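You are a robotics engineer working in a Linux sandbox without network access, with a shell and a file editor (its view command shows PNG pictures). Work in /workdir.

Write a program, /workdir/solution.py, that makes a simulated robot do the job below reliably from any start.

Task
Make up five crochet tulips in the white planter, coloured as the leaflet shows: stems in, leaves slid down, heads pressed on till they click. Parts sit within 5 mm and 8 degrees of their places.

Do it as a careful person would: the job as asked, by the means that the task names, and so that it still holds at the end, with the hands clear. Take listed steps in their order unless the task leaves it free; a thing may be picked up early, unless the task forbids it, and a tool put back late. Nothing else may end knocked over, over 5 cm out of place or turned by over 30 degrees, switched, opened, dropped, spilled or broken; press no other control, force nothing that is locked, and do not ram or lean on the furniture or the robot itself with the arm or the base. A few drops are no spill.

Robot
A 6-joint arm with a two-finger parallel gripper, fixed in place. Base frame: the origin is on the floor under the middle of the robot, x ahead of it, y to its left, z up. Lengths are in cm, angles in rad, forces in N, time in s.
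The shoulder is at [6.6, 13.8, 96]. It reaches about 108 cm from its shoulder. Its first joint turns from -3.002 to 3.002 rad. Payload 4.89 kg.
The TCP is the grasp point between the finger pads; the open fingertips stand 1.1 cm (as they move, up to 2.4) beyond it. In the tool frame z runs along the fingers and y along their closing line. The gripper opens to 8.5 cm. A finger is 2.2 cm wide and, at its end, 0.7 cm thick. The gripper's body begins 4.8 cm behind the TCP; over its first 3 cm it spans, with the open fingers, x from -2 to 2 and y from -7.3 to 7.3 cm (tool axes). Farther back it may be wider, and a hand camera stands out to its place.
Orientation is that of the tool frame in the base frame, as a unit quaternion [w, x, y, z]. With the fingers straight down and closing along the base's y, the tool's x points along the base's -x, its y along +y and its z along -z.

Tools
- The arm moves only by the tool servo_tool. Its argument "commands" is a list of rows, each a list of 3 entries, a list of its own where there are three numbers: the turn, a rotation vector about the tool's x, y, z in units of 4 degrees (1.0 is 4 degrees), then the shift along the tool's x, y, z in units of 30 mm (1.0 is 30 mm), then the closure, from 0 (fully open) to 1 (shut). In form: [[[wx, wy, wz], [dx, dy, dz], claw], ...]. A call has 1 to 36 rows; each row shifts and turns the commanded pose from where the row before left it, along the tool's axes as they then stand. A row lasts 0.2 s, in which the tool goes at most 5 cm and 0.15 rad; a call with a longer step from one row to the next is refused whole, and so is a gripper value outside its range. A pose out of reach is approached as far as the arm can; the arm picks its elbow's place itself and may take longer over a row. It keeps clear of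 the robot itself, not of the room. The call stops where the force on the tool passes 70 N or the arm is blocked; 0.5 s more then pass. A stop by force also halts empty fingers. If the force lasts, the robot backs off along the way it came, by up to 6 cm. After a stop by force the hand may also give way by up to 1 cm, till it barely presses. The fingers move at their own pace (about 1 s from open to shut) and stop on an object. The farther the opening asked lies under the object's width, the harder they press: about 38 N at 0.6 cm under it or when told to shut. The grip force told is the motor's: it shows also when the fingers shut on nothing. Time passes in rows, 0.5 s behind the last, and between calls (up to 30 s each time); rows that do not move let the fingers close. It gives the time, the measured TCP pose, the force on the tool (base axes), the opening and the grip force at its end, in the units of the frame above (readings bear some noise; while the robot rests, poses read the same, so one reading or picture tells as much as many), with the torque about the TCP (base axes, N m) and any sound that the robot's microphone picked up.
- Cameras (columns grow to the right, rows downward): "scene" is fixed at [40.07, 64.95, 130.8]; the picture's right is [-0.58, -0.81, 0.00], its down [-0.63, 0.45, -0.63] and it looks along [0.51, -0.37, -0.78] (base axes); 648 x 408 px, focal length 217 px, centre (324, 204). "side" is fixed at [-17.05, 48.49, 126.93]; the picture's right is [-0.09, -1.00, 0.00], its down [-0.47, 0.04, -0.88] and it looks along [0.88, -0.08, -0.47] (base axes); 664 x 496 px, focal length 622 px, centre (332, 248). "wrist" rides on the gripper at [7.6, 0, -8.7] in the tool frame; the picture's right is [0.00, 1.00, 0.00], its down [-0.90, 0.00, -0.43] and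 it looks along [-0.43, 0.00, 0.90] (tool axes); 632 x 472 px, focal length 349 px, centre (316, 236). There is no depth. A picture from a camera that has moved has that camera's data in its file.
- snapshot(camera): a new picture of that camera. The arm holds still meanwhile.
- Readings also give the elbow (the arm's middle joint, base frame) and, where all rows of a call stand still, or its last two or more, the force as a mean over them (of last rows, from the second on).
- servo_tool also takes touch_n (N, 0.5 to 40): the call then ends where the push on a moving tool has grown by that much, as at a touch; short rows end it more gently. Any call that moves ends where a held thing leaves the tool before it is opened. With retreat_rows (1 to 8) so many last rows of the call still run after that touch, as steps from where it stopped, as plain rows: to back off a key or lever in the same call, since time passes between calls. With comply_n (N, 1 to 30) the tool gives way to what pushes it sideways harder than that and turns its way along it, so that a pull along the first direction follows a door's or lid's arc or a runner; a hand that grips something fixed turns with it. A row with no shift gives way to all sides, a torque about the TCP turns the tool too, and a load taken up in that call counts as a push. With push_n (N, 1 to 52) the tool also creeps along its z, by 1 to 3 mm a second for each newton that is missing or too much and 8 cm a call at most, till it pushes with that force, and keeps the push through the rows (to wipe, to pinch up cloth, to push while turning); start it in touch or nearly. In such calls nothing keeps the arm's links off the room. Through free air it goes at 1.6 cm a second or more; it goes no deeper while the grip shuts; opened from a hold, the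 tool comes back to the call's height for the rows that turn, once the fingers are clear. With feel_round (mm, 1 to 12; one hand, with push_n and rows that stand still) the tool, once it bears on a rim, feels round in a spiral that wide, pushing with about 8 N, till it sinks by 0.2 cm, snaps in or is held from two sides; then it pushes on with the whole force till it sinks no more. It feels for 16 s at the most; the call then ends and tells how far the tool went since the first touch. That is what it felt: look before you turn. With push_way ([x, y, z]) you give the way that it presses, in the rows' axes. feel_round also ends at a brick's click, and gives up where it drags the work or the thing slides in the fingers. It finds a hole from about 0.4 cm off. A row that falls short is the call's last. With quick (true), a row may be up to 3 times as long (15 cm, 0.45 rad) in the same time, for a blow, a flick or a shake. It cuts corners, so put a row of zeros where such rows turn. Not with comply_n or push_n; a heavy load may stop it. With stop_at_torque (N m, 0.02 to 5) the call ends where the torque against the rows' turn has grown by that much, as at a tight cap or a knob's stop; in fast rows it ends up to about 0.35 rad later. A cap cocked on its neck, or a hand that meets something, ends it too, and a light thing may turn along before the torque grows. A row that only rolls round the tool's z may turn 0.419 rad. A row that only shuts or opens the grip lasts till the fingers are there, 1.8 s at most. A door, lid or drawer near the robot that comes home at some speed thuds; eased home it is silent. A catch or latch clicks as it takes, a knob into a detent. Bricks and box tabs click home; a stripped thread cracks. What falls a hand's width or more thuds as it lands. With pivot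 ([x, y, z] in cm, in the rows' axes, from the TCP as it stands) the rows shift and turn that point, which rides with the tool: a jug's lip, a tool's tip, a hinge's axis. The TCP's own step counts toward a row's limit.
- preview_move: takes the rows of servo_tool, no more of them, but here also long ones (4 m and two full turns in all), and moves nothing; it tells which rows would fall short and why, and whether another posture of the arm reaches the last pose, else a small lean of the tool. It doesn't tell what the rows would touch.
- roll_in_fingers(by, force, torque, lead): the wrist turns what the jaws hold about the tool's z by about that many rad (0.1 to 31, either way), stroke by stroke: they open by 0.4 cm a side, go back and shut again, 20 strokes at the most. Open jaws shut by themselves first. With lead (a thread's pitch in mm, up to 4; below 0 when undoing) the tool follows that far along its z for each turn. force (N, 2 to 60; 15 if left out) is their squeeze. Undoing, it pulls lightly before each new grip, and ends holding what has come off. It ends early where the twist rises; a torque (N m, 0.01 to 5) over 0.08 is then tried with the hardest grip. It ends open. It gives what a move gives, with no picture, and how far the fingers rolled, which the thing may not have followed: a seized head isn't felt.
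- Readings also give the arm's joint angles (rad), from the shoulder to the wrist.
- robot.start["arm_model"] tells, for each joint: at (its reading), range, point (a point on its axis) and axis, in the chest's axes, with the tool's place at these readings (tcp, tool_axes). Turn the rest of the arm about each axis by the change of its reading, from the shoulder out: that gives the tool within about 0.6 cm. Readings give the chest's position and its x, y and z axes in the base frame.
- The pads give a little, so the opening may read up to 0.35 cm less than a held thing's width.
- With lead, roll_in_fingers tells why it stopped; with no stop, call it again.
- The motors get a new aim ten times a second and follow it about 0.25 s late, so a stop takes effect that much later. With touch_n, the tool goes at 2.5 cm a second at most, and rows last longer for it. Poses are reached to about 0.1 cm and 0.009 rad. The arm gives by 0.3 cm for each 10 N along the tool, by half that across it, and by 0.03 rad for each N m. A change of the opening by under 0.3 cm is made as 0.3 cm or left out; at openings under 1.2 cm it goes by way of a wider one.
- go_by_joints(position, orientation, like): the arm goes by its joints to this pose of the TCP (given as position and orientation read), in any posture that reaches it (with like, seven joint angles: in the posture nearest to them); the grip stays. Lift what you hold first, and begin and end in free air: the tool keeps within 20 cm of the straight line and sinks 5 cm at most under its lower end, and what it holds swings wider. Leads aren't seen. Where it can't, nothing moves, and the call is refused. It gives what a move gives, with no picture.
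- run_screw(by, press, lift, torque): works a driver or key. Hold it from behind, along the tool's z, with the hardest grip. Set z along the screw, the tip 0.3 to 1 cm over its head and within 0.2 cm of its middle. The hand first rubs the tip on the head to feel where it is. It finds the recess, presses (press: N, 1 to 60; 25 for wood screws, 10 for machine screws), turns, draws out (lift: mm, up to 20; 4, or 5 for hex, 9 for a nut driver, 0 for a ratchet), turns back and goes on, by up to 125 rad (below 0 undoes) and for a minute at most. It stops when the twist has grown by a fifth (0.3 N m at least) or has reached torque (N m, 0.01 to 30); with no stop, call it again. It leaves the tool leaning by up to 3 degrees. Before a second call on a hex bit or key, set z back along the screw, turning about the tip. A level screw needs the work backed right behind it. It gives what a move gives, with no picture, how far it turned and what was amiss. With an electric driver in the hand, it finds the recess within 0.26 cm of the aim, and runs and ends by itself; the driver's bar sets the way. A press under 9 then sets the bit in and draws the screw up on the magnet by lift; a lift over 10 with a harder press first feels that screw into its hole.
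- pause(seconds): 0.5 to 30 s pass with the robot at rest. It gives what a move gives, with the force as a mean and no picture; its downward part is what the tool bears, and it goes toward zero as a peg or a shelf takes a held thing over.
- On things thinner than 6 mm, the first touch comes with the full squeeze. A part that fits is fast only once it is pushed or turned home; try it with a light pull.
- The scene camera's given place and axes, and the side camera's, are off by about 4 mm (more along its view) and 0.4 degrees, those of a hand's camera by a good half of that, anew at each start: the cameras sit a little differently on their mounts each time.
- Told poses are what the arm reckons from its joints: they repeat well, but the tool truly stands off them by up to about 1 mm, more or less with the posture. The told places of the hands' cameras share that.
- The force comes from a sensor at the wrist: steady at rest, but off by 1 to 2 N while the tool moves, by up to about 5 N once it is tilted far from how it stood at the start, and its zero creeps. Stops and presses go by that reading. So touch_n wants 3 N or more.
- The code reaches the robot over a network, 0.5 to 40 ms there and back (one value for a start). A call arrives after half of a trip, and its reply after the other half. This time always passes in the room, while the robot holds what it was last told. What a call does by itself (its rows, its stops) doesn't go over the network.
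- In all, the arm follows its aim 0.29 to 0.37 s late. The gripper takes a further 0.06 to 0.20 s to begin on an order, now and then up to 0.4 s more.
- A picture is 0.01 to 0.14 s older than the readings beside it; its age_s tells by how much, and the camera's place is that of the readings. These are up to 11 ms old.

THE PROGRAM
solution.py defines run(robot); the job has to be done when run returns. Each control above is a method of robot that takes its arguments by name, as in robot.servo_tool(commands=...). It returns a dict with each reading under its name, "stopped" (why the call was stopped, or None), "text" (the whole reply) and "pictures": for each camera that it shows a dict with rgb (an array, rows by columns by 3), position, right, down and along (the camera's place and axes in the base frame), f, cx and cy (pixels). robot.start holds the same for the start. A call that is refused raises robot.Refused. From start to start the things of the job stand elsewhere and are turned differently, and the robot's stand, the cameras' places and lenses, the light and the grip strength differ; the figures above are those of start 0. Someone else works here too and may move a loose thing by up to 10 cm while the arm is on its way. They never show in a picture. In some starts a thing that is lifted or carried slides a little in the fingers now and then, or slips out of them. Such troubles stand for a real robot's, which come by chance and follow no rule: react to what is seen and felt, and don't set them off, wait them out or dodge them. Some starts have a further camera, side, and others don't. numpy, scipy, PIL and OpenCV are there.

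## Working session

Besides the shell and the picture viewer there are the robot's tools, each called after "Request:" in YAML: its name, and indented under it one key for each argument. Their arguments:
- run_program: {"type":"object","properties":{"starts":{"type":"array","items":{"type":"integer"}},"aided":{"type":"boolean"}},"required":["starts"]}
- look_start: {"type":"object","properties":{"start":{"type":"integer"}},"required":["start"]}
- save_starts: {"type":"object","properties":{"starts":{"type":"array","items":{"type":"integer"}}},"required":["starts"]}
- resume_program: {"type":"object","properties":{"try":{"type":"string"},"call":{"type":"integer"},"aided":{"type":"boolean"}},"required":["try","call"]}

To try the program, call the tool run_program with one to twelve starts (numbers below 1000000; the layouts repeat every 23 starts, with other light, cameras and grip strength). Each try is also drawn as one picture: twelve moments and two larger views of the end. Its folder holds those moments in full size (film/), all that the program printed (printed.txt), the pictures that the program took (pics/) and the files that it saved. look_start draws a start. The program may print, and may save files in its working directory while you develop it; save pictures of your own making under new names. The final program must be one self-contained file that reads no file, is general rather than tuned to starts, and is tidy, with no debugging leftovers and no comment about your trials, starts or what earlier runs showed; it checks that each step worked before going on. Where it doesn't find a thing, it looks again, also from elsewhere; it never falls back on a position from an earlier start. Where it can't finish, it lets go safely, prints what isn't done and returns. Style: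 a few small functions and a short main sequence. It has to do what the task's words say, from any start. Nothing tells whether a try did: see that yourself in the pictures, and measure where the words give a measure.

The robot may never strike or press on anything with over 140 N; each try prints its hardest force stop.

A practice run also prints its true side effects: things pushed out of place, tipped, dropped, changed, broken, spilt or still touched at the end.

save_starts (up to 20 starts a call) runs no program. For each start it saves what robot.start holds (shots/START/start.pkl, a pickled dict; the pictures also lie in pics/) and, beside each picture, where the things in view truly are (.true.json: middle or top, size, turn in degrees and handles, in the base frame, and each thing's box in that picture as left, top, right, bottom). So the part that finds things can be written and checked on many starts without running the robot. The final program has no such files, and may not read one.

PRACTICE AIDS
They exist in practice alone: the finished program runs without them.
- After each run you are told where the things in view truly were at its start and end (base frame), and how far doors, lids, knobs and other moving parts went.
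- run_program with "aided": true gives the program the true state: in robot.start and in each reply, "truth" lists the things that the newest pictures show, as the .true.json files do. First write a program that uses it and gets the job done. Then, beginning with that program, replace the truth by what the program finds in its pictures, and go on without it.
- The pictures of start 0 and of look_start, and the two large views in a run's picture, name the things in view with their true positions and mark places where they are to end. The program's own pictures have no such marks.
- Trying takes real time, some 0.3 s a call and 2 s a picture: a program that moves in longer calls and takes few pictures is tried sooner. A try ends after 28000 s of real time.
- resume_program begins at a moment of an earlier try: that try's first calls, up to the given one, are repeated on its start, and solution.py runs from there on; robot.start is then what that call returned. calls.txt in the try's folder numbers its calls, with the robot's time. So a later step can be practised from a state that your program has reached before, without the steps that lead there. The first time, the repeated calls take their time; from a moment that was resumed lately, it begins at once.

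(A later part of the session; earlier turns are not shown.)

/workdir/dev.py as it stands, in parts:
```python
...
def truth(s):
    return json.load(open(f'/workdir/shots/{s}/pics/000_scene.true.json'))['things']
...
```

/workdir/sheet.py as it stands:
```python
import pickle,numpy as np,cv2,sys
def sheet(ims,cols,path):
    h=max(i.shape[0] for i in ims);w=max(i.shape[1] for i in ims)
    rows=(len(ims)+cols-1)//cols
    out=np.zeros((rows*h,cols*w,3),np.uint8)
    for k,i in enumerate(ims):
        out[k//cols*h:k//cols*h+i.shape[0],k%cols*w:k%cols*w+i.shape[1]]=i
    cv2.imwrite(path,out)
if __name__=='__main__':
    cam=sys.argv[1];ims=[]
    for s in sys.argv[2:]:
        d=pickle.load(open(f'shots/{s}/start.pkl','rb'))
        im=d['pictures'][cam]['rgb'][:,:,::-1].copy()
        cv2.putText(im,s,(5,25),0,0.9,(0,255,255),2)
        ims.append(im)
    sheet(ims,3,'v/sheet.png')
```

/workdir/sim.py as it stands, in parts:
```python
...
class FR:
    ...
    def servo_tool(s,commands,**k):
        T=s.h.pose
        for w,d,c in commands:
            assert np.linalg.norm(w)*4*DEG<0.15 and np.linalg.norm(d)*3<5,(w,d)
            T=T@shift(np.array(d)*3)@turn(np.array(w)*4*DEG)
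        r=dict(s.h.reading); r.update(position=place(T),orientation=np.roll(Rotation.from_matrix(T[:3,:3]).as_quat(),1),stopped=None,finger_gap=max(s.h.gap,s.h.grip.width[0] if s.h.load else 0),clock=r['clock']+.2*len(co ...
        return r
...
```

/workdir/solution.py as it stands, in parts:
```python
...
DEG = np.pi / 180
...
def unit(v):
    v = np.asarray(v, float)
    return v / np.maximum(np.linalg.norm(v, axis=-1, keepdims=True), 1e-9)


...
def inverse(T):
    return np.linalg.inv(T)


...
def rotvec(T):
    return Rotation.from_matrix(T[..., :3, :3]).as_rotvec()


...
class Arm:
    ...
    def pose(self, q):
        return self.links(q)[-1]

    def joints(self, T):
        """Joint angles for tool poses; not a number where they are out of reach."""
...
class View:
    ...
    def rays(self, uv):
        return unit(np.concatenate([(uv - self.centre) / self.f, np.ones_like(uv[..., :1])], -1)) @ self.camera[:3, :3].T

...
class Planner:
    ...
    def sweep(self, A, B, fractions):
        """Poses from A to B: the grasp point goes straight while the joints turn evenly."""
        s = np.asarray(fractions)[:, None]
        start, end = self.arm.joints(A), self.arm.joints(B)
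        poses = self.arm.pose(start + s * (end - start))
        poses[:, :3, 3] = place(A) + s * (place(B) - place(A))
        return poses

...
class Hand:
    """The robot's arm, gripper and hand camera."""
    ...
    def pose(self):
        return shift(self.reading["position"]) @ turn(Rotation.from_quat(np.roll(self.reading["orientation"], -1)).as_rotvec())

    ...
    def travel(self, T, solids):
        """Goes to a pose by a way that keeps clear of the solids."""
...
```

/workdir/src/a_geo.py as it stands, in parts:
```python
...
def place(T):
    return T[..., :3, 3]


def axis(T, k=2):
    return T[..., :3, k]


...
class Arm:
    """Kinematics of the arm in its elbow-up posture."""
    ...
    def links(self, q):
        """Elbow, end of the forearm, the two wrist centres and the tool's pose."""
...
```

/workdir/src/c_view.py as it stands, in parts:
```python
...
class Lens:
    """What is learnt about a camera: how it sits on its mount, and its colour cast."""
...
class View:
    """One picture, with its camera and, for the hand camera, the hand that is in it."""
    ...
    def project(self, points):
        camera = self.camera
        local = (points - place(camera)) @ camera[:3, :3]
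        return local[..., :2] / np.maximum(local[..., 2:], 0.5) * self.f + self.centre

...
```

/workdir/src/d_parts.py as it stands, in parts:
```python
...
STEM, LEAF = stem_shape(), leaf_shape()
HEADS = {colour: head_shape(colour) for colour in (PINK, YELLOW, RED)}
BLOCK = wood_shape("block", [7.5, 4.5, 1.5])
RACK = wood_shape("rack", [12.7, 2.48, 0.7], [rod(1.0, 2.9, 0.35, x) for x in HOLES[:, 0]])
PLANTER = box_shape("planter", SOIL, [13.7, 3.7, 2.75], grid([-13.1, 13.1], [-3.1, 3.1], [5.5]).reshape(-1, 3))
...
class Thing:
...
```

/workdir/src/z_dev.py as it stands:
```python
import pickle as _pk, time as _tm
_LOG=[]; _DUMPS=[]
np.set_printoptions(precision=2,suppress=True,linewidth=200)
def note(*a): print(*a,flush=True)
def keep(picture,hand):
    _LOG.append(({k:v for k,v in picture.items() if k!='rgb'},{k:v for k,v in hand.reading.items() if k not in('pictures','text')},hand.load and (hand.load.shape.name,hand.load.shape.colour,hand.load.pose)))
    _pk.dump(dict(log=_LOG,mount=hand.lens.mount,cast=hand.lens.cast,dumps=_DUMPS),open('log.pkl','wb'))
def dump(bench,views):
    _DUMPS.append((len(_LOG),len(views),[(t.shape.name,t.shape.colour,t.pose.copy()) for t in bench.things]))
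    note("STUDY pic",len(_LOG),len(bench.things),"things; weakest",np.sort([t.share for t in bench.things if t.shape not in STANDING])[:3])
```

```bash
cd /workdir && cat > lg.py <<'EOF'
from dev import *
from PIL import Image
SH={'block':BLOCK,'rack':RACK,'planter':PLANTER,'stem':STEM,'leaf':LEAF}
class Run:
    def __init__(s,name):
        s.dir=sorted(glob.glob(f'/workdir/runs/*{name}'))[-1]; s.d=pickle.load(open(s.dir+'/log.pkl','rb')); s.lens=Lens(); s.lens.mount=s.d['mount']; s.lens.cast=s.d['cast']
        s.files=sorted(glob.glob(s.dir+'/pics/*wrist.png'),key=lambda f:int(f.split('/')[-1].split('_')[0])); s.files=s.files[len(s.files)-len(s.d['log']):]
    def view(s,k):
        p,r,l=s.d['log'][k]; return View(dict(p,rgb=np.array(Image.open(s.files[k]).convert('RGB'))),s.lens,r['finger_gap'])
    def load(s,k):
        l=s.d['log'][k][2]; return l and Thing(SH.get(l[0]) or HEADS[l[1]],l[2])
    def things(s,j): return [Thing(SH.get(n) or HEADS[c],P) for n,c,P in s.d['dumps'][j][2]]
    def views(s,j):
        n,c,_=s.d['dumps'][j]; return [s.view(k) for k in range(n-c,n)]
    def at(s,t): return int(np.argmin([abs(r['clock']-t) for _,r,_ in s.d['log']]))
EOF
ls runs/014_start3/pics | head -8; ls runs/014_start3/pics | wc -l; export OMP_NUM_THREADS=1; python - <<'EOF'
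from lg import *
r=Run('014_start3'); print(len(r.files),len(r.d['log']))
st=pickle.load(open('shots/3/start.pkl','rb')); arm=Arm(st)
for k in range(68,76):
    p,x,l=r.d['log'][k]; q=np.array(x['joint angles'])[[0,1,3,4,5,6]]
    e,f,i,o,T=arm.links(q); print(k,x['clock'],q,'elbow',e,x['elbow'],'fore',f,'inner',i,'outer',o,'tcp',place(T),axis(T))
EOF
```

```text
000_scene.json
000_scene.png
000_side.json
000_side.png
000_wrist.json
000_wrist.png
002_wrist.json
002_wrist.png
932
463 463
68 665.8 [-0.78  1.    1.67  4.25  2.05  0.  ] elbow [ 31.52 -25.15 118.8 ] [32.01, -24.61, 118.88] fore [ 44.01 -37.46  83.74] inner [ 53.41 -27.91  83.74] outer [ 53.44 -27.94  93.74] tcp [ 60.93 -50.95  93.66] [ 0.31 -0.95 -0.  ]
69 668.8 [-0.85  0.96  1.81  4.34  1.97  0.  ] elbow [ 28.87 -26.16 120.42] [29.41, -25.7, 120.41] fore [ 38.22 -36.84  83.89] inner [ 48.31 -28.02  83.89] outer [ 48.31 -28.02  93.89] tcp [ 55.87 -51.01  93.87] [ 0.31 -0.95 -0.  ]
70 690.4 [-0.78  1.03  1.79  4.46  2.03 -0.01] elbow [ 31.72 -25.66 118.01] [32.3, -25.1, 118.01] fore [ 40.57 -34.48  80.85] inner [ 50.03 -24.99  80.85] outer [ 49.54 -24.5   90.83] tcp [ 57.24 -47.39  92.35] [ 0.32 -0.95  0.06]
71 693.9 [-0.71  0.47  1.75  2.79  2.15  0.7 ] elbow [ 20.67 -12.72 133.77] [21.11, -12.2, 133.8] fore [ 44.27 -33.17 110.08] inner [ 53.04 -23.04 110.08] outer [ 59.42 -28.56 115.45] tcp [ 59.02 -45.67  98.33] [-0.02 -0.71 -0.71]
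72 706.4 [-0.7   0.5   1.7   2.72  2.19  0.79] elbow [ 21.48 -12.99 133.36] [22.01, -12.5, 133.42] fore [ 45.77 -33.37 110.32] inner [ 54.39 -23.11 110.32] outer [ 61.03 -28.68 115.31] tcp [ 59.58 -45.72  98.19] [-0.06 -0.7  -0.71]
73 712.6 [-1.32  0.94  0.75  1.3   1.    0.03] elbow [ 14.53 -33.1  121.22] [15.31, -32.93, 121.2] fore [ 24.28 -70.82 116.87] inner [ 37.25 -67.47 116.87] outer [ 39.58 -76.47 113.18] tcp [ 50.25 -65.92  94.19] [ 0.44  0.44 -0.78]
74 717.4 [-0.97  0.87  0.75  1.5   1.68  0.09] elbow [ 24.3  -26.84 123.35] [24.92, -26.5, 123.4] fore [ 46.37 -59.19 121.42] inner [ 57.44 -51.63 121.42] outer [ 63.04 -59.84 120.27] tcp [ 59.21 -59.08  96.38] [-0.16  0.03 -0.99]
75 722.4 [-1.52  0.24  1.72  1.59  0.98  0.07] elbow [  6.51  -9.91 137.3 ] [7.2, -9.9, 137.29] fore [  8.46 -46.13 122.43] inner [ 21.85 -45.41 122.43] outer [ 22.35 -54.74 118.86] tcp [ 35.48 -46.86 100.12] [ 0.54  0.33 -0.77]
```

```bash
cd /workdir && export OMP_NUM_THREADS=1; python - <<'EOF'
from dev import *
for s in range(23):
    st=pickle.load(open(f'shots/{s}/start.pkl','rb')); T=truth(s); pl=[t for t in T if t['name']=='white planter'][0]
    print(s,{k:np.array(v['position']) for k,v in st['pictures'].items() if k!='wrist'},pl['centre'],np.array(st['joint angles']))
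print(st.keys()); print(st['arm_model'])
EOF
grep -m3 "^stopped" runs/014_start3/printed.txt
cat > exp1.py <<'EOF'
def run(robot):
    hand=Hand(robot); arm=hand.planner.arm
    base=np.array([-1.2,0.3,1.7,1.6,1.2,0.3]); hand.travel(arm.pose(base),[])
    def prev(q):
        A=hand.pose; poses=hand.planner.sweep(A,arm.pose(q),np.linspace(0,1,31)[1:])
        steps=inverse(np.concatenate([[A],poses[:-1]]))@poses
        rows=[[(w/(4*DEG)).tolist(),(d/3).tolist(),0] for w,d in zip(rotvec(steps),place(steps))]
        return robot.preview_move(commands=rows),arm.joints(poses)
    r,_=prev(np.array([-1.92,-0.38,2.35,1.58,0.88,0.41])); print(r)
    r,_=prev(np.array([-1.3,0.3,1.7,1.6,1.2,0.3])); print(r)
    hand.travel(arm.pose(np.array([-0.9,0.7,1.2,1.9,1.5,0.3])),[])
    C=np.eye(4); S=hand.pose
    def mv(ds,**k):
        global C
        rows=[[[0,0,0],(np.array(d)@S[:3,:3]/3).tolist(),0] for d in ds]
        hand.reading=robot.servo_tool(commands=rows,**k); return hand.reading
    tot=np.zeros(3)
    for ds in ([[0,0,0]],[[0,0,-.2]]*3,[[0,0,-.1]]*3,[[0,0,-.1]]*3,[[0,0,.2]]*6,[[0,0,0]]*5,[[.05,0,0]],[[.05,0,0]],[[.05,0,0]],[[.05,0,0]],[[-.05,0,0]],[[-.05,0,0]],[[-.05,0,0]],[[-.05,0,0]],[[0,.05,0]],[[0,.05,0]],[[0,.05,0]],[[0,.05,0]],[[0,-.05,0]],[[0,-.05,0]],[[0,-.05,0]],[[0,-.05,0]],
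               [[0,0,-.2]]*3,[[0,0,-.1]]*3,[[0,0,-.1]]*3,[[0,0,.2]]*6,[[0,0,-.2]]*3,[[0,0,-.1]]*3,[[0,0,-.1]]*3,[[0,0,.2]]*6,[[1,0,0]]*2,[[-1,0,0]]*2,[[0,1,0]]*2,[[0,-1,0]]*2,[[0,0,1]]*2,[[0,0,-1]]*2,[[0,0,0]]*10):
        r=mv(ds); tot+=np.sum(ds,0); print(np.sum(ds,0),'cmd',tot,'err',place(hand.pose)-place(S)-tot,rotvec(hand.pose@inverse(S))/DEG)
    print(r['text'])
EOF
cat src/[a-i]_*.py src/z_dev.py exp1.py > solution.py
```

```text
0 {'scene': array([ 40.07,  64.95, 130.8 ]), 'side': array([-17.05,  48.49, 126.93])} [67.2, 45.3, 76.7] [-0.05  0.11  0.    1.79  1.9   1.57 -0.04]
1 {'scene': array([ 40.05, -64.98, 146.79]), 'side': array([ 44.65,  21.76, 122.77])} [69.5, -60.5, 76.7] [-1.33  0.27  0.    1.62  1.89  1.57 -1.32]
2 {'scene': array([  5.07, -64.95, 146.7 ]), 'side': array([  -3.28, -136.16,  112.15])} [49.5, -70.5, 76.7] [-1.    0.16  0.    1.71  1.87  1.57 -1.  ]
3 {'scene': array([ 39.96,  49.91, 146.82]), 'side': array([   4.81, -126.72,  110.97])} [58.9, -62.8, 76.7] [-0.89  0.1   0.    1.57  1.67  1.57 -0.89]
4 {'scene': array([ 40.05,  64.95, 146.8 ]), 'side': array([-16.59,  53.97, 123.4 ])} [74.0, 39.2, 76.7] [-0.36  0.    0.    1.8   1.8   1.57 -0.36]
5 {'scene': array([ 22.03, -65.01, 146.78]), 'side': array([ -5.68,  -2.17, 118.01])} [63.9, -70.2, 76.7] [-1.55  0.14  0.    1.72  1.86  1.57 -1.55]
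6 {'scene': array([ 39.99, -65.01, 130.78]), 'side': array([  -3.54, -160.61,  125.7 ])} [54.5, -60.5, 76.7] [-1.32  0.25  0.    1.5   1.75  1.57 -1.32]
7 {'scene': array([ 22.08, -64.98, 130.81]), 'side': array([  13.  , -114.79,  118.99])} [64.5, -55.5, 76.7] [-0.32  0.1   0.    1.61  1.71  1.57 -0.32]
8 {'scene': array([ 39.98, -64.98, 130.78]), 'side': array([  -7.78, -119.95,  109.03])} [59.7, -64.0, 76.7] [-1.19  0.07  0.    1.85  1.92  1.57 -1.19]
9 {'scene': array([ 22.06, -50.02, 146.8 ]), 'side': array([  10.59, -130.69,  126.8 ])} [59.5, -65.5, 76.7] [-1.55  0.23  0.    1.62  1.85  1.57 -1.55]
10 {'scene': array([ 39.94,  49.92, 130.82]), 'side': array([ 25.97,  26.32, 107.18])} [58.5, -55.9, 76.7] [-1.22 -0.28  0.    1.95  1.67  1.57 -1.22]
11 {'scene': array([ 40.03, -64.96, 146.81]), 'side': array([  12.79, -120.83,  117.19])} [50.1, -58.6, 76.7] [-1.37 -0.04  0.    1.75  1.72  1.57 -1.37]
12 {'scene': array([  5.1 , -49.99, 130.83]), 'side': array([  17.74, -143.86,  106.82])} [49.3, -71.5, 76.7] [-0.72 -0.17  0.    1.84  1.68  1.57 -0.71]
13 {'scene': array([ 40.02, -49.97, 146.79]), 'side': array([  -0.69, -123.2 ,  117.95])} [61.3, -69.6, 76.7] [-1.28 -0.2   0.    2.02  1.82  1.57 -1.28]
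14 {'scene': array([ 40.01,  64.99, 146.78]), 'side': array([107.59,  10.77, 118.01])} [45.5, 69.5, 76.7] [0.84 0.03 0.   1.87 1.91 1.57 0.84]
15 {'scene': array([ 22.02, -64.95, 146.81]), 'side': array([  -1.13, -116.26,  108.01])} [64.5, -60.5, 76.7] [-0.87  0.2   0.    1.72  1.92  1.57 -0.87]
16 {'scene': array([ 40.02, -50.01, 146.77]), 'side': array([   3.48, -129.03,  108.15])} [53.9, -58.2, 76.7] [-1.59  0.05  0.    1.66  1.7   1.57 -1.59]
17 {'scene': array([  5.07, -49.96, 146.83]), 'side': array([   2.24, -114.19,  128.41])} [60.1, -63.7, 76.7] [-0.47 -0.12  0.    1.96  1.85  1.57 -0.47]
18 {'scene': array([ 40.06,  49.9 , 130.91]), 'side': array([  11.67, -121.97,  118.53])} [64.5, -60.5, 76.7] [-0.51  0.05  0.    1.65  1.7   1.57 -0.51]
19 {'scene': array([ 40.03, -64.95, 146.79]), 'side': array([  2.16,   4.52, 123.1 ])} [54.5, -64.2, 76.7] [-1.27  0.05  0.    1.66  1.71  1.57 -1.27]
20 {'scene': array([ 40.03,  64.92, 146.81]), 'side': array([  25.74, -133.97,  117.28])} [69.3, -60.3, 76.7] [-1.14 -0.12  0.    2.03  1.91  1.57 -1.14]
21 {'scene': array([ 22.01, -64.98, 146.78]), 'side': array([-62.16, -67.45, 113.78])} [22.8, -71.3, 76.7] [-1.12 -0.25  0.    1.96  1.72  1.57 -1.13]
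22 {'scene': array([ 40.02, -64.95, 146.79]), 'side': array([ 36.27,  32.32, 111.02])} [69.5, -60.5, 76.7] [-0.73 -0.32  0.    2.    1.68  1.57 -0.73]
dict_keys(['stopped', 'text', 'clock', 'position', 'orientation', 'wrist_force', 'moment', 'finger_gap', 'grasp_force', 'joint angles', 'elbow', 'chest position', 'chest axes', 'pictures', 'arm_model'])
{'at': [-0.72885, -0.3194, 0.0, 1.99858, 1.67936, 1.57115, -0.7285], 'range': [[-2.96706, 2.96706], [-1.65806, 1.95477], [0.0, 0.0], [0.03491, 2.86234], [-1.15192, 4.76475], [-2.96706, 2.96706], [-3.05433, 3.05433]], 'point': [[6.0, 0.0, 0.0], [15.19, 10.29, 0.0], [15.19, 10.29, 0.0], [-3.49, 9.41, 40.35], [25.58, -16.54, 36.11], [34.04, -7.07, 36.11], [41.5, -13.73, 26.11]], 'axis': [[0.0, 0.0, 1.0], [0.666, 0.7459, 0.0], [0.0, 0.0, 0.0], [0.666, 0.7459, 0.0], [-0.666, -0.7459, 0.0], [-0.7459, 0.666, -0.0001], [-0.0001, -0.0004, -1.0]], 'slides': [False, False, False, False, False, False, False], 'tcp': [41.49, -13.74, 11.91], 'tool_axes': [[-1.0, 0.0004, 0.0001], [0.0004, 1.0, -0.0004], [-0.0001, -0.0004, -1.0]]}
stopped stopped in row 7: the force on the tool changed by as much as was asked; the commanded pose now lies on the ro [0.4, 1.0, 0.8]
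stopped stopped in row 8: the force on the tool changed by as much as was asked; the commanded pose now lies on the ro [0.2, 0.1, 0.6]
stopped stopped in row 12: the force on the tool changed by as much as was asked; the commanded pose now lies on the r [0.1, -0.5, 0.7]
```

Request:
run_program:
  starts: [2]

```text
start 2: the program ran to its end; ended at 52 s after 41 calls; force stops 0; side effects: none; picture: runs/015_start2/film.png
truly, at the start (base frame, cm): white planter middle [49.5, -70.5, 76.7], turned -90.0 degrees; tulip stem middle [48.6, -46.2, 81.5], turned 178.0 degrees; leaf pair middle [34.6, -97.8, 78.1], turned 72.0 degrees; tulip stem middle [48.5, -51.4, 81.5], turned 178.0 degrees; leaf pair middle [57.5, -67.7, 78.1], turned 71.0 degrees; tulip stem middle [53.8, -46.3, 81.5], turned 178.0 degrees; leaf pair middle [37.4, -84.8, 79.5], turned 3.0 degrees; tulip stem middle [53.7, -51.5, 81.5], turned 178.0 degrees; leaf pair middle [41.8, -75.5, 78.1], turned 107.0 degrees; tulip stem middle [59.0, -49.1, 81.5], turned 178.0 degrees; leaf pair middle [51.7, -88.0, 78.1], turned -1.0 degrees; pink tulip head middle [31.1, -48.0, 75.8], turned 138.0 degrees; yellow tulip head middle [38.3, -61.9, 77.2], turned 11.0 degrees; red tulip head middle [34.7, -37.4, 75.8], turned -153.0 degrees; yellow tulip head middle [31.8, -56.6, 75.9], turned 178.0 degrees; pink tulip head middle [43.3, -39.8, 75.8], turned -21.0 degrees
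truly, at the end (base frame, cm): white planter middle [49.5, -70.5, 76.7], turned -90.0 degrees; tulip stem middle [48.6, -46.2, 81.5], turned 178.0 degrees; leaf pair middle [34.6, -97.8, 78.1], turned 72.0 degrees; tulip stem middle [48.5, -51.4, 81.5], turned 178.0 degrees; leaf pair middle [57.5, -67.7, 78.1], turned 71.0 degrees; tulip stem middle [53.8, -46.3, 81.5], turned 178.0 degrees; leaf pair middle [37.4, -84.8, 79.5], turned 3.0 degrees; tulip stem middle [53.7, -51.5, 81.5], turned 178.0 degrees; leaf pair middle [41.8, -75.5, 78.1], turned 107.0 degrees; tulip stem middle [59.0, -49.1, 81.5], turned 178.0 degrees; leaf pair middle [51.7, -88.0, 78.1], turned -1.0 degrees; pink tulip head middle [31.1, -48.0, 75.8], turned 138.0 degrees; yellow tulip head middle [38.3, -61.9, 77.2], turned 11.0 degrees; red tulip head middle [34.7, -37.4, 75.8], turned -153.0 degrees; yellow tulip head middle [31.8, -56.6, 75.9], turned 178.0 degrees; pink tulip head middle [43.3, -39.8, 75.8], turned -21.0 degrees
 [-0. -0.  0.]
[-0.05  0.    0.  ] cmd [ 0.15  0.   -0.  ] err [-0.11  0.    0.04] [-0. -0.  0.]
[-0.05  0.    0.  ] cmd [ 0.1  0.  -0. ] err [-0.04  0.01  0.01] [-0. -0.  0.]
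[-0.05  0.    0.  ] cmd [ 0.05  0.   -0.  ] err [-0.08  0.01  0.02] [-0. -0.  0.]
[-0.05  0.    0.  ] cmd [ 0.  0. -0.] err [-0.08 -0.03  0.01] [-0. -0.  0.]
[0.   0.05 0.  ] cmd [ 0.    0.05 -0.  ] err [-0.08  0.02  0.03] [-0. -0.  0.]
[0.   0.05 0.  ] cmd [ 0.   0.1 -0. ] err [-0.09 -0.05  0.01] [-0. -0.  0.]
[0.   0.05 0.  ] cmd [ 0.    0.15 -0.  ] err [-0.06  0.03  0.01] [-0. -0.  0.]
[0.   0.05 0.  ] cmd [ 0.   0.2 -0. ] err [-0.06 -0.02  0.01] [-0. -0.  0.]
[ 0.   -0.05  0.  ] cmd [ 0.    0.15 -0.  ] err [-0.06  0.03  0.01] [-0. -0.  0.]
[ 0.   -0.05  0.  ] cmd [ 0.   0.1 -0. ] err [-0.07 -0.03  0.04] [-0. -0.  0.]
[ 0.   -0.05  0.  ] cmd [ 0.    0.05 -0.  ] err [-0.05  0.05  0.05] [-0. -0.  0.]
[ 0.   -0.05  0.  ] cmd [ 0.  0. -0.] err [-0.09 -0.05  0.04] [-0. -0.  0.]
[ 0.   0.  -0.6] cmd [ 0.   0.  -0.6] err [-0.14  0.03  0.06] [-0. -0.  0.]
[ 0.   0.  -0.3] cmd [ 0.   0.  -0.9] err [-0.16  0.02  0.04] [-0. -0.  0.]
[ 0.   0.  -0.3] cmd [ 0.   0.  -1.2] err [-0.14  0.05  0.03] [-0. -0.  0.]
[0.  0.  1.2] cmd [ 0.  0. -0.] err [-0.07 -0.04  0.  ] [-0. -0.  0.]
[ 0.   0.  -0.6] cmd [ 0.   0.  -0.6] err [-0.13  0.02  0.05] [-0. -0.  0.]
[ 0.   0.  -0.3] cmd [ 0.   0.  -0.9] err [-0.1  -0.04  0.03] [-0. -0.  0.]
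[ 0.   0.  -0.3] cmd [ 0.   0.  -1.2] err [-0.11 -0.01 -0.02] [-0. -0.  0.]
[0.  0.  1.2] cmd [ 0.  0. -0.] err [-0.09 -0.02 -0.04] [-0. -0.  0.]
[2 0 0] cmd [ 2.  0. -0.] err [-0.15  0.01 -0.02] [-0. -0.  0.]
[-2  0  0] cmd [ 0.  0. -0.] err [-0.05 -0.01  0.04] [-0.06 -0.09 -0.  ]
[0 2 0] cmd [ 0.  2. -0.] err [-0.19 -0.04 -0.02] [-0.16 -0.03 -0.1 ]
[ 0 -2  0] cmd [ 0.  0. -0.] err [-0.08  0.01  0.  ] [-0.06 -0.09 -0.  ]
[0 0 2] cmd [0. 0. 2.] err [-0.15 -0.02  0.  ] [-0. -0.  0.]
[ 0  0 -2] cmd [ 0.  0. -0.] err [-0.1   0.01  0.08] [ 0.09 -0.06  0.  ]
[0 0 0] cmd [ 0.  0. -0.] err [-0.1  -0.01  0.01] [ 0.09 -0.06  0.  ]
clock: 52.5
position: [64.07, -49.01, 91.6]
orientation: [0.008, 0.564, 0.825, 0.033]
wrist_force: [0.3, -0.4, 0.6]
mean force: [0.15, -0.43, 0.64]
moment: [0.05, 0.05, 0.02]
finger_gap: 8.53
grasp_force: 0.0
joint angles: [-0.901, 0.702, 0.0, 1.197, 1.897, 1.504, 0.3]
elbow: [23.6, -21.1, 128.41]
joints allow a turn about the tool's z of: [2.618, -3.316]
chest position: [0.01, 0.02, 96.0]
chest axes: [[1.0, 0.0, 0.0], [0.0, 1.0, 0.0], [0.0, 0.0, 1.0]]
```

```bash
cd /workdir && head -14 runs/015_start2/printed.txt | cut -c1-1500
```

```text
{'stopped': None, 'text': "would fall short: row 30 (row 30: the arm would meet the robot's body; short by 0.5 cm and 0.017 rad; no clear posture reaches the last pose from here; it does with the tool turned by [0.14, 0.157, 0.157] rad about the base axes)", 'would fall short': "row 30 (row 30: the arm would meet the robot's body; short by 0.5 cm and 0.017 rad; no clear posture reaches the last pose from here; it does with the tool turned by [0.14, 0.157, 0.157] rad about the base axes)", 'pictures': {}}
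{'stopped': None, 'text': 'every row is in reach', 'every row is in reach': '', 'pictures': {}}
[0 0 0] cmd [0. 0. 0.] err [-0.03  0.02  0.02] [-0. -0.  0.]
[ 0.   0.  -0.6] cmd [ 0.   0.  -0.6] err [-0.05  0.    0.03] [-0. -0.  0.]
[ 0.   0.  -0.3] cmd [ 0.   0.  -0.9] err [-0.04 -0.03  0.01] [-0. -0.  0.]
[ 0.   0.  -0.3] cmd [ 0.   0.  -1.2] err [-0.06 -0.02 -0.02] [-0. -0.  0.]
[0.  0.  1.2] cmd [ 0.  0. -0.] err [-0.07  0.03  0.02] [-0. -0.  0.]
[0 0 0] cmd [ 0.  0. -0.] err [-0.07  0.02 -0.01] [-0. -0.  0.]
[0.05 0.   0.  ] cmd [ 0.05  0.   -0.  ] err [-0.12  0.02 -0.01] [-0. -0.  0.]
[0.05 0.   0.  ] cmd [ 0.1  0.  -0. ] err [-0.06  0.02  0.01] [-0. -0.  0.]
[0.05 0.   0.  ] cmd [ 0.15  0.   -0.  ] err [-0.12  0.01  0.03] [-0. -0.  0.]
[0.05 0.   0.  ] cmd [ 0.2  0.  -0. ] err [-0.04 -0.01  0.02] [-0. -0.  0.]
[-0.05  0.    0.  ] cmd [ 0.15  0.   -0.  ] err [-0.11  0.    0.04] [-0. -0.  0.]
[-0.05  0.    0.  ] cmd [ 0.1  0.  -0. ] err [-0.04  0.01  0.01] [-0. -0.  0.]
```

View /workdir/runs/014_start2/film.png

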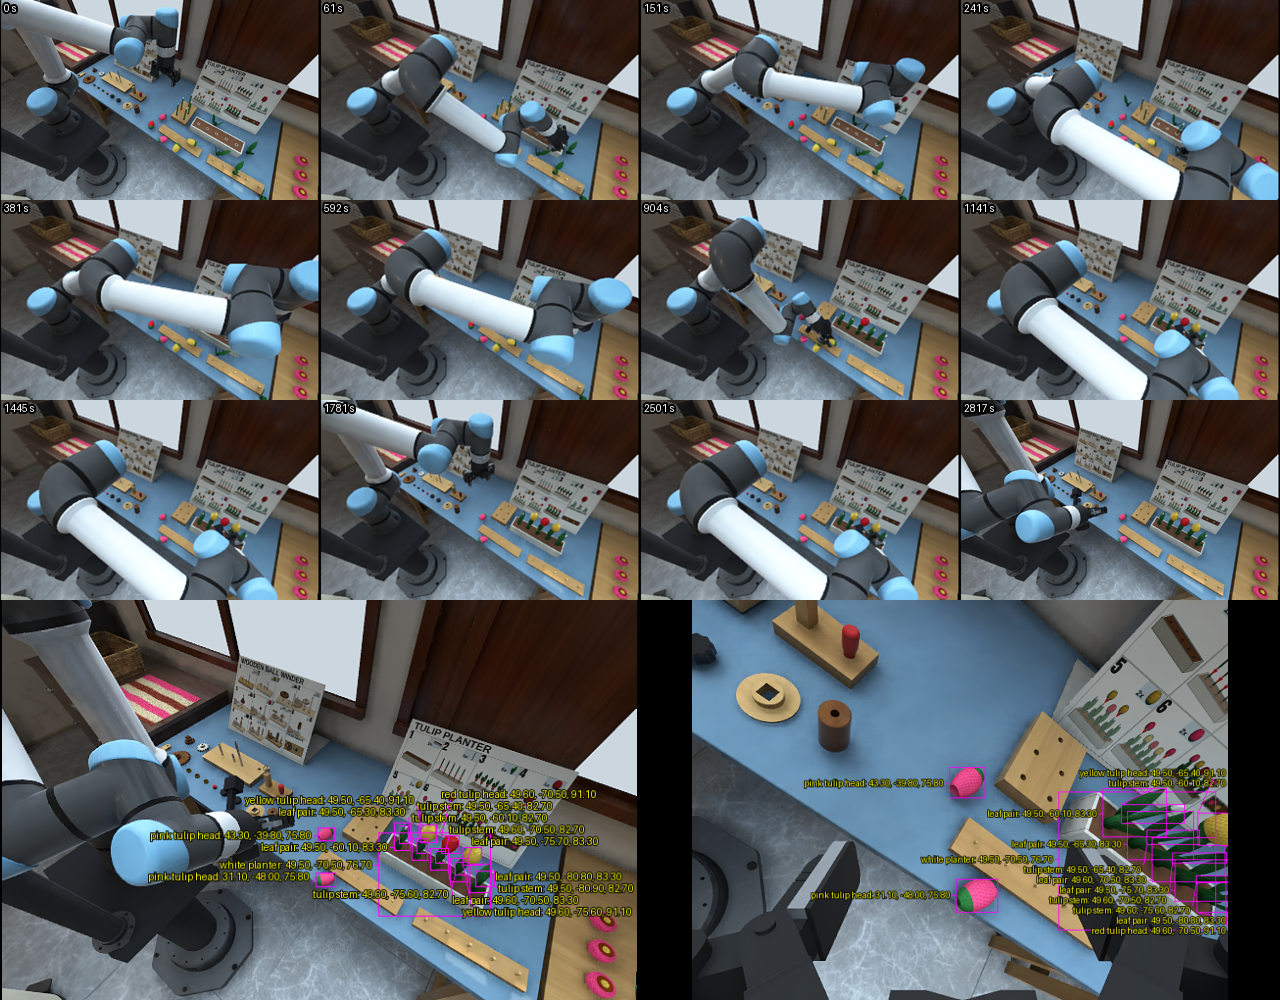

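```bash
cd /workdir && export OMP_NUM_THREADS=1; python - <<'EOF'
from dev import *
ims=[]
for s in (0,1,2,3,4,5,10,12,14,17,18,21):
    st=pickle.load(open(f'shots/{s}/start.pkl','rb')); v=View(st['pictures']['scene'],Lens()); im=v.rgb[:,:,::-1].copy()
    for (x,y),c in (((-14,-22),(0,0,255)),((-14,22),(0,255,0))):
        for p in v.project(np.array([[x,y,z] for z in range(80,150,10)],float)): cv2.circle(im,tuple(np.rint(p).astype(int).tolist()),3,c,-1)
    im=cv2.resize(im,(486,306)); cv2.putText(im,f"{s} {np.array(st['pictures']['scene']['position']).round()}",(3,20),0,.6,(0,255,255),2); ims.append(im)
cv2.imwrite('v/mast.png',np.vstack([np.hstack(ims[i:i+3]) for i in range(0,12,3)]))
EOF
```

```text
(no output)
```

View /workdir/v/mast.png

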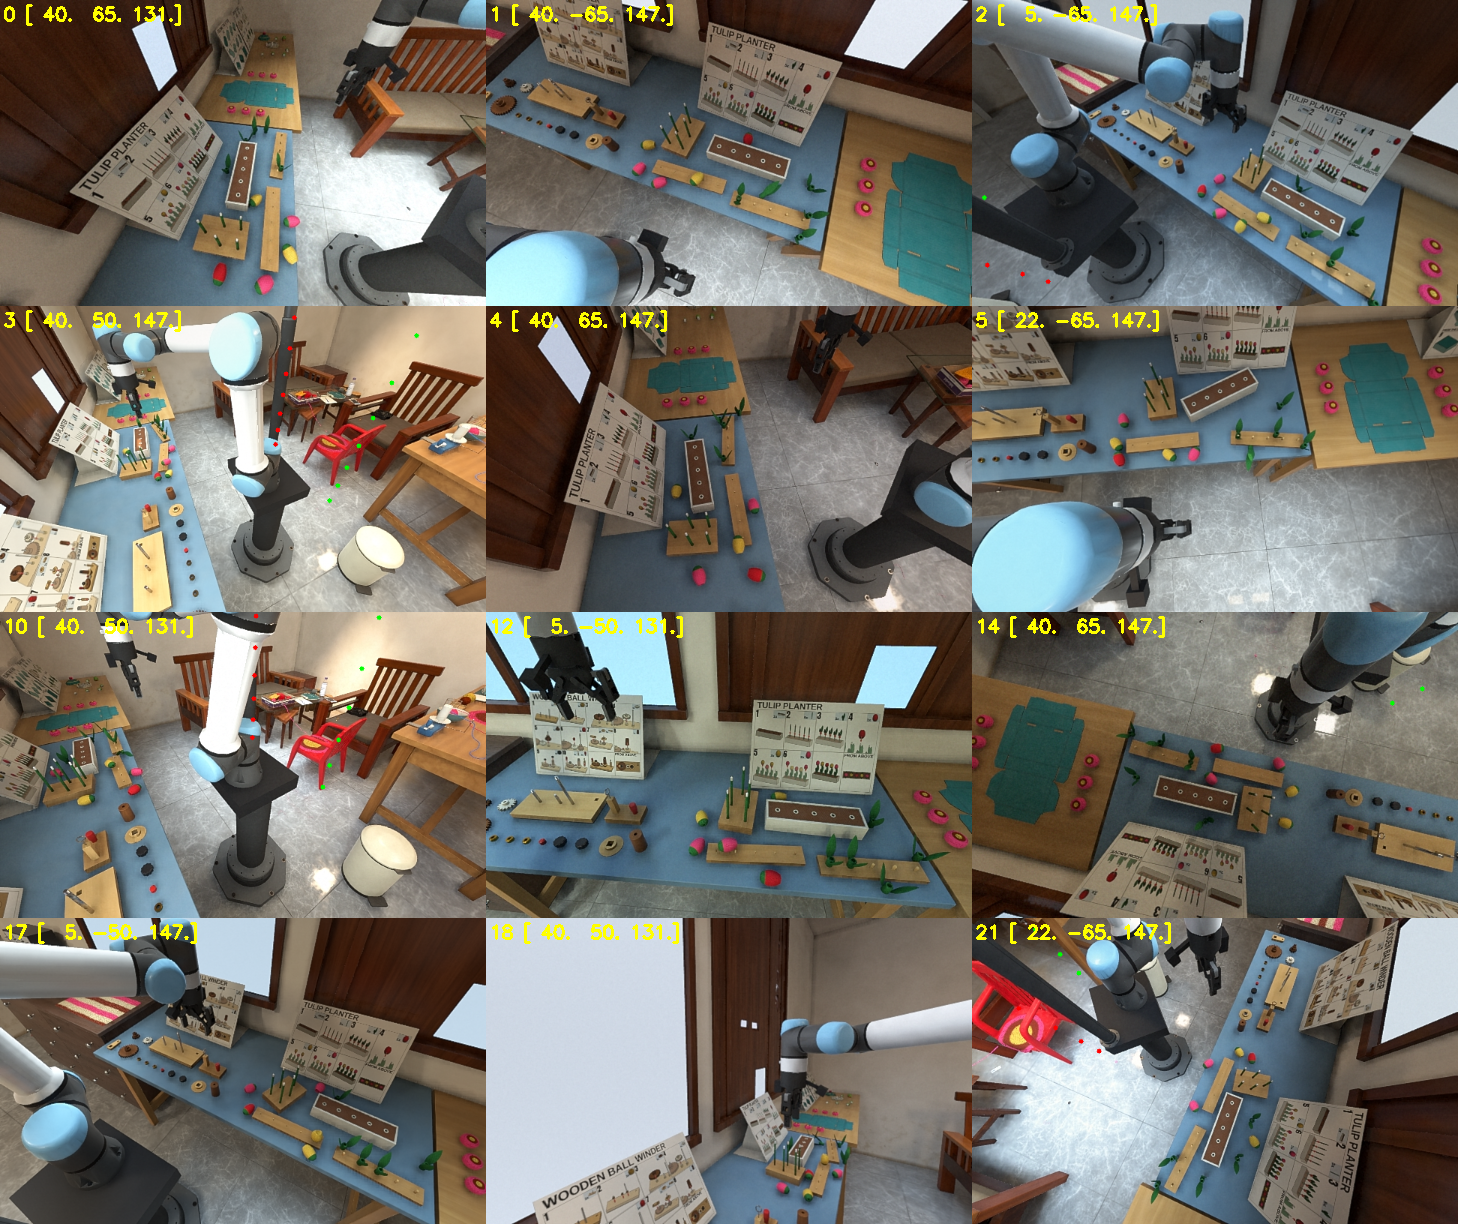

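```bash
cd /workdir && export OMP_NUM_THREADS=1; python - <<'EOF'
from dev import *
pts={2:[(1062-972,248),(985-972,215)],3:[(289-0,315-306),(277,420-306)],21:[(1113-972,1037-918),(1020-972,960-918)]}
A=[];B=[]
for s,ps in pts.items():
    st=pickle.load(open(f'shots/{s}/start.pkl','rb')); v=View(st['pictures']['scene'],Lens()); sc=v.rgb.shape[1]/486
    for p in ps:
        r=v.rays(np.array([p])*sc)[0]; n=unit(np.cross(r,Z))[:2]; A.append(n); B.append(n@place(v.camera)[:2])
x=np.linalg.lstsq(np.array(A),np.array(B),rcond=None)[0]; print(x,np.array(A)@x-B)
EOF
cat > exp1.py <<'EOF'
def run(robot):
    hand=Hand(robot); arm=hand.planner.arm; rng=np.random.default_rng(1); out=[]
    import re
    for base in ([-1.2,0.3,1.7,1.6,1.2,0.3],[-1.2,0.5,1.9,3.2,1.2,0.3]):
      base=np.array(base); hand.travel(arm.pose(base),[])
      for n in range(110):
        q=rng.uniform([-2.6,-0.9,0.8,-1,0.3,-3],[-0.8 if n<70 else 0,0.8,2.8,4.7,2.85,3]); 
        A=hand.pose; poses=arm.pose(arm.joints(A)+np.linspace(0,1,37)[1:,None]*(q-arm.joints(A)))
        steps=inverse(np.concatenate([[A],poses[:-1]]))@poses
        rows=[[(w/(4*DEG)).tolist(),(d/3).tolist(),0] for w,d in zip(rotvec(steps),place(steps))]
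        try: t=robot.preview_move(commands=rows)['text']
        except robot.Refused as e: t='REF '+str(e)
        out.append((arm.joints(A),q,t))
    _pk.dump(out,open('prev.pkl','wb'))
    for k in range(3):
        r=robot.servo_tool(commands=[[[0,0,0],[0,0,0],0]])
    print('ok')
EOF
cat src/[a-i]_*.py src/z_dev.py exp1.py > solution.py
```

```text
[ -7.68 -15.57] [-0.2   0.72  0.5  -0.38  0.57 -1.02]
```

Request:
run_program:
  starts: [12]

```text
start 12: the program ran to its end; ended at 19 s after 225 calls; force stops 0; side effects: none; picture: runs/016_start12/film.png
truly, at the start (base frame, cm): white planter middle [49.3, -71.5, 76.7], turned -93.0 degrees; tulip stem middle [47.5, -46.6, 81.5], turned 172.0 degrees; leaf pair middle [36.1, -73.2, 79.5], turned 0.0 degrees; tulip stem middle [46.8, -51.8, 81.5], turned 172.0 degrees; leaf pair middle [36.1, -78.4, 79.5], turned 0.0 degrees; tulip stem middle [52.6, -47.3, 81.5], turned 172.0 degrees; leaf pair middle [50.1, -89.3, 78.1], turned 167.0 degrees; tulip stem middle [51.9, -52.5, 81.5], turned 172.0 degrees; leaf pair middle [31.3, -85.3, 78.1], turned 43.0 degrees; tulip stem middle [57.4, -50.6, 81.5], turned 172.0 degrees; leaf pair middle [39.9, -96.8, 78.1], turned -131.0 degrees; pink tulip head middle [38.2, -39.1, 75.8], turned 152.0 degrees; yellow tulip head middle [47.6, -38.9, 75.8], turned -157.0 degrees; red tulip head middle [31.4, -58.2, 75.8], turned 87.0 degrees; yellow tulip head middle [58.3, -62.5, 75.8], turned 101.0 degrees; pink tulip head middle [38.5, -47.2, 77.2], turned 117.0 degrees
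truly, at the end (base frame, cm): white planter middle [49.3, -71.5, 76.7], turned -93.0 degrees; tulip stem middle [47.5, -46.6, 81.5], turned 172.0 degrees; leaf pair middle [36.1, -73.2, 79.5], turned 0.0 degrees; tulip stem middle [46.8, -51.8, 81.5], turned 172.0 degrees; leaf pair middle [36.1, -78.4, 79.5], turned 0.0 degrees; tulip stem middle [52.6, -47.3, 81.5], turned 172.0 degrees; leaf pair middle [50.1, -89.3, 78.1], turned 167.0 degrees; tulip stem middle [51.9, -52.5, 81.5], turned 172.0 degrees; leaf pair middle [31.3, -85.3, 78.1], turned 43.0 degrees; tulip stem middle [57.4, -50.6, 81.5], turned 172.0 degrees; leaf pair middle [39.9, -96.8, 78.1], turned -131.0 degrees; pink tulip head middle [38.2, -39.1, 75.8], turned 152.0 degrees; yellow tulip head middle [47.6, -38.9, 75.8], turned -157.0 degrees; red tulip head middle [31.4, -58.2, 75.8], turned 87.0 degrees; yellow tulip head middle [58.3, -62.5, 75.8], turned 101.0 degrees; pink tulip head middle [38.5, -47.2, 77.2], turned 117.0 degrees
ok
```

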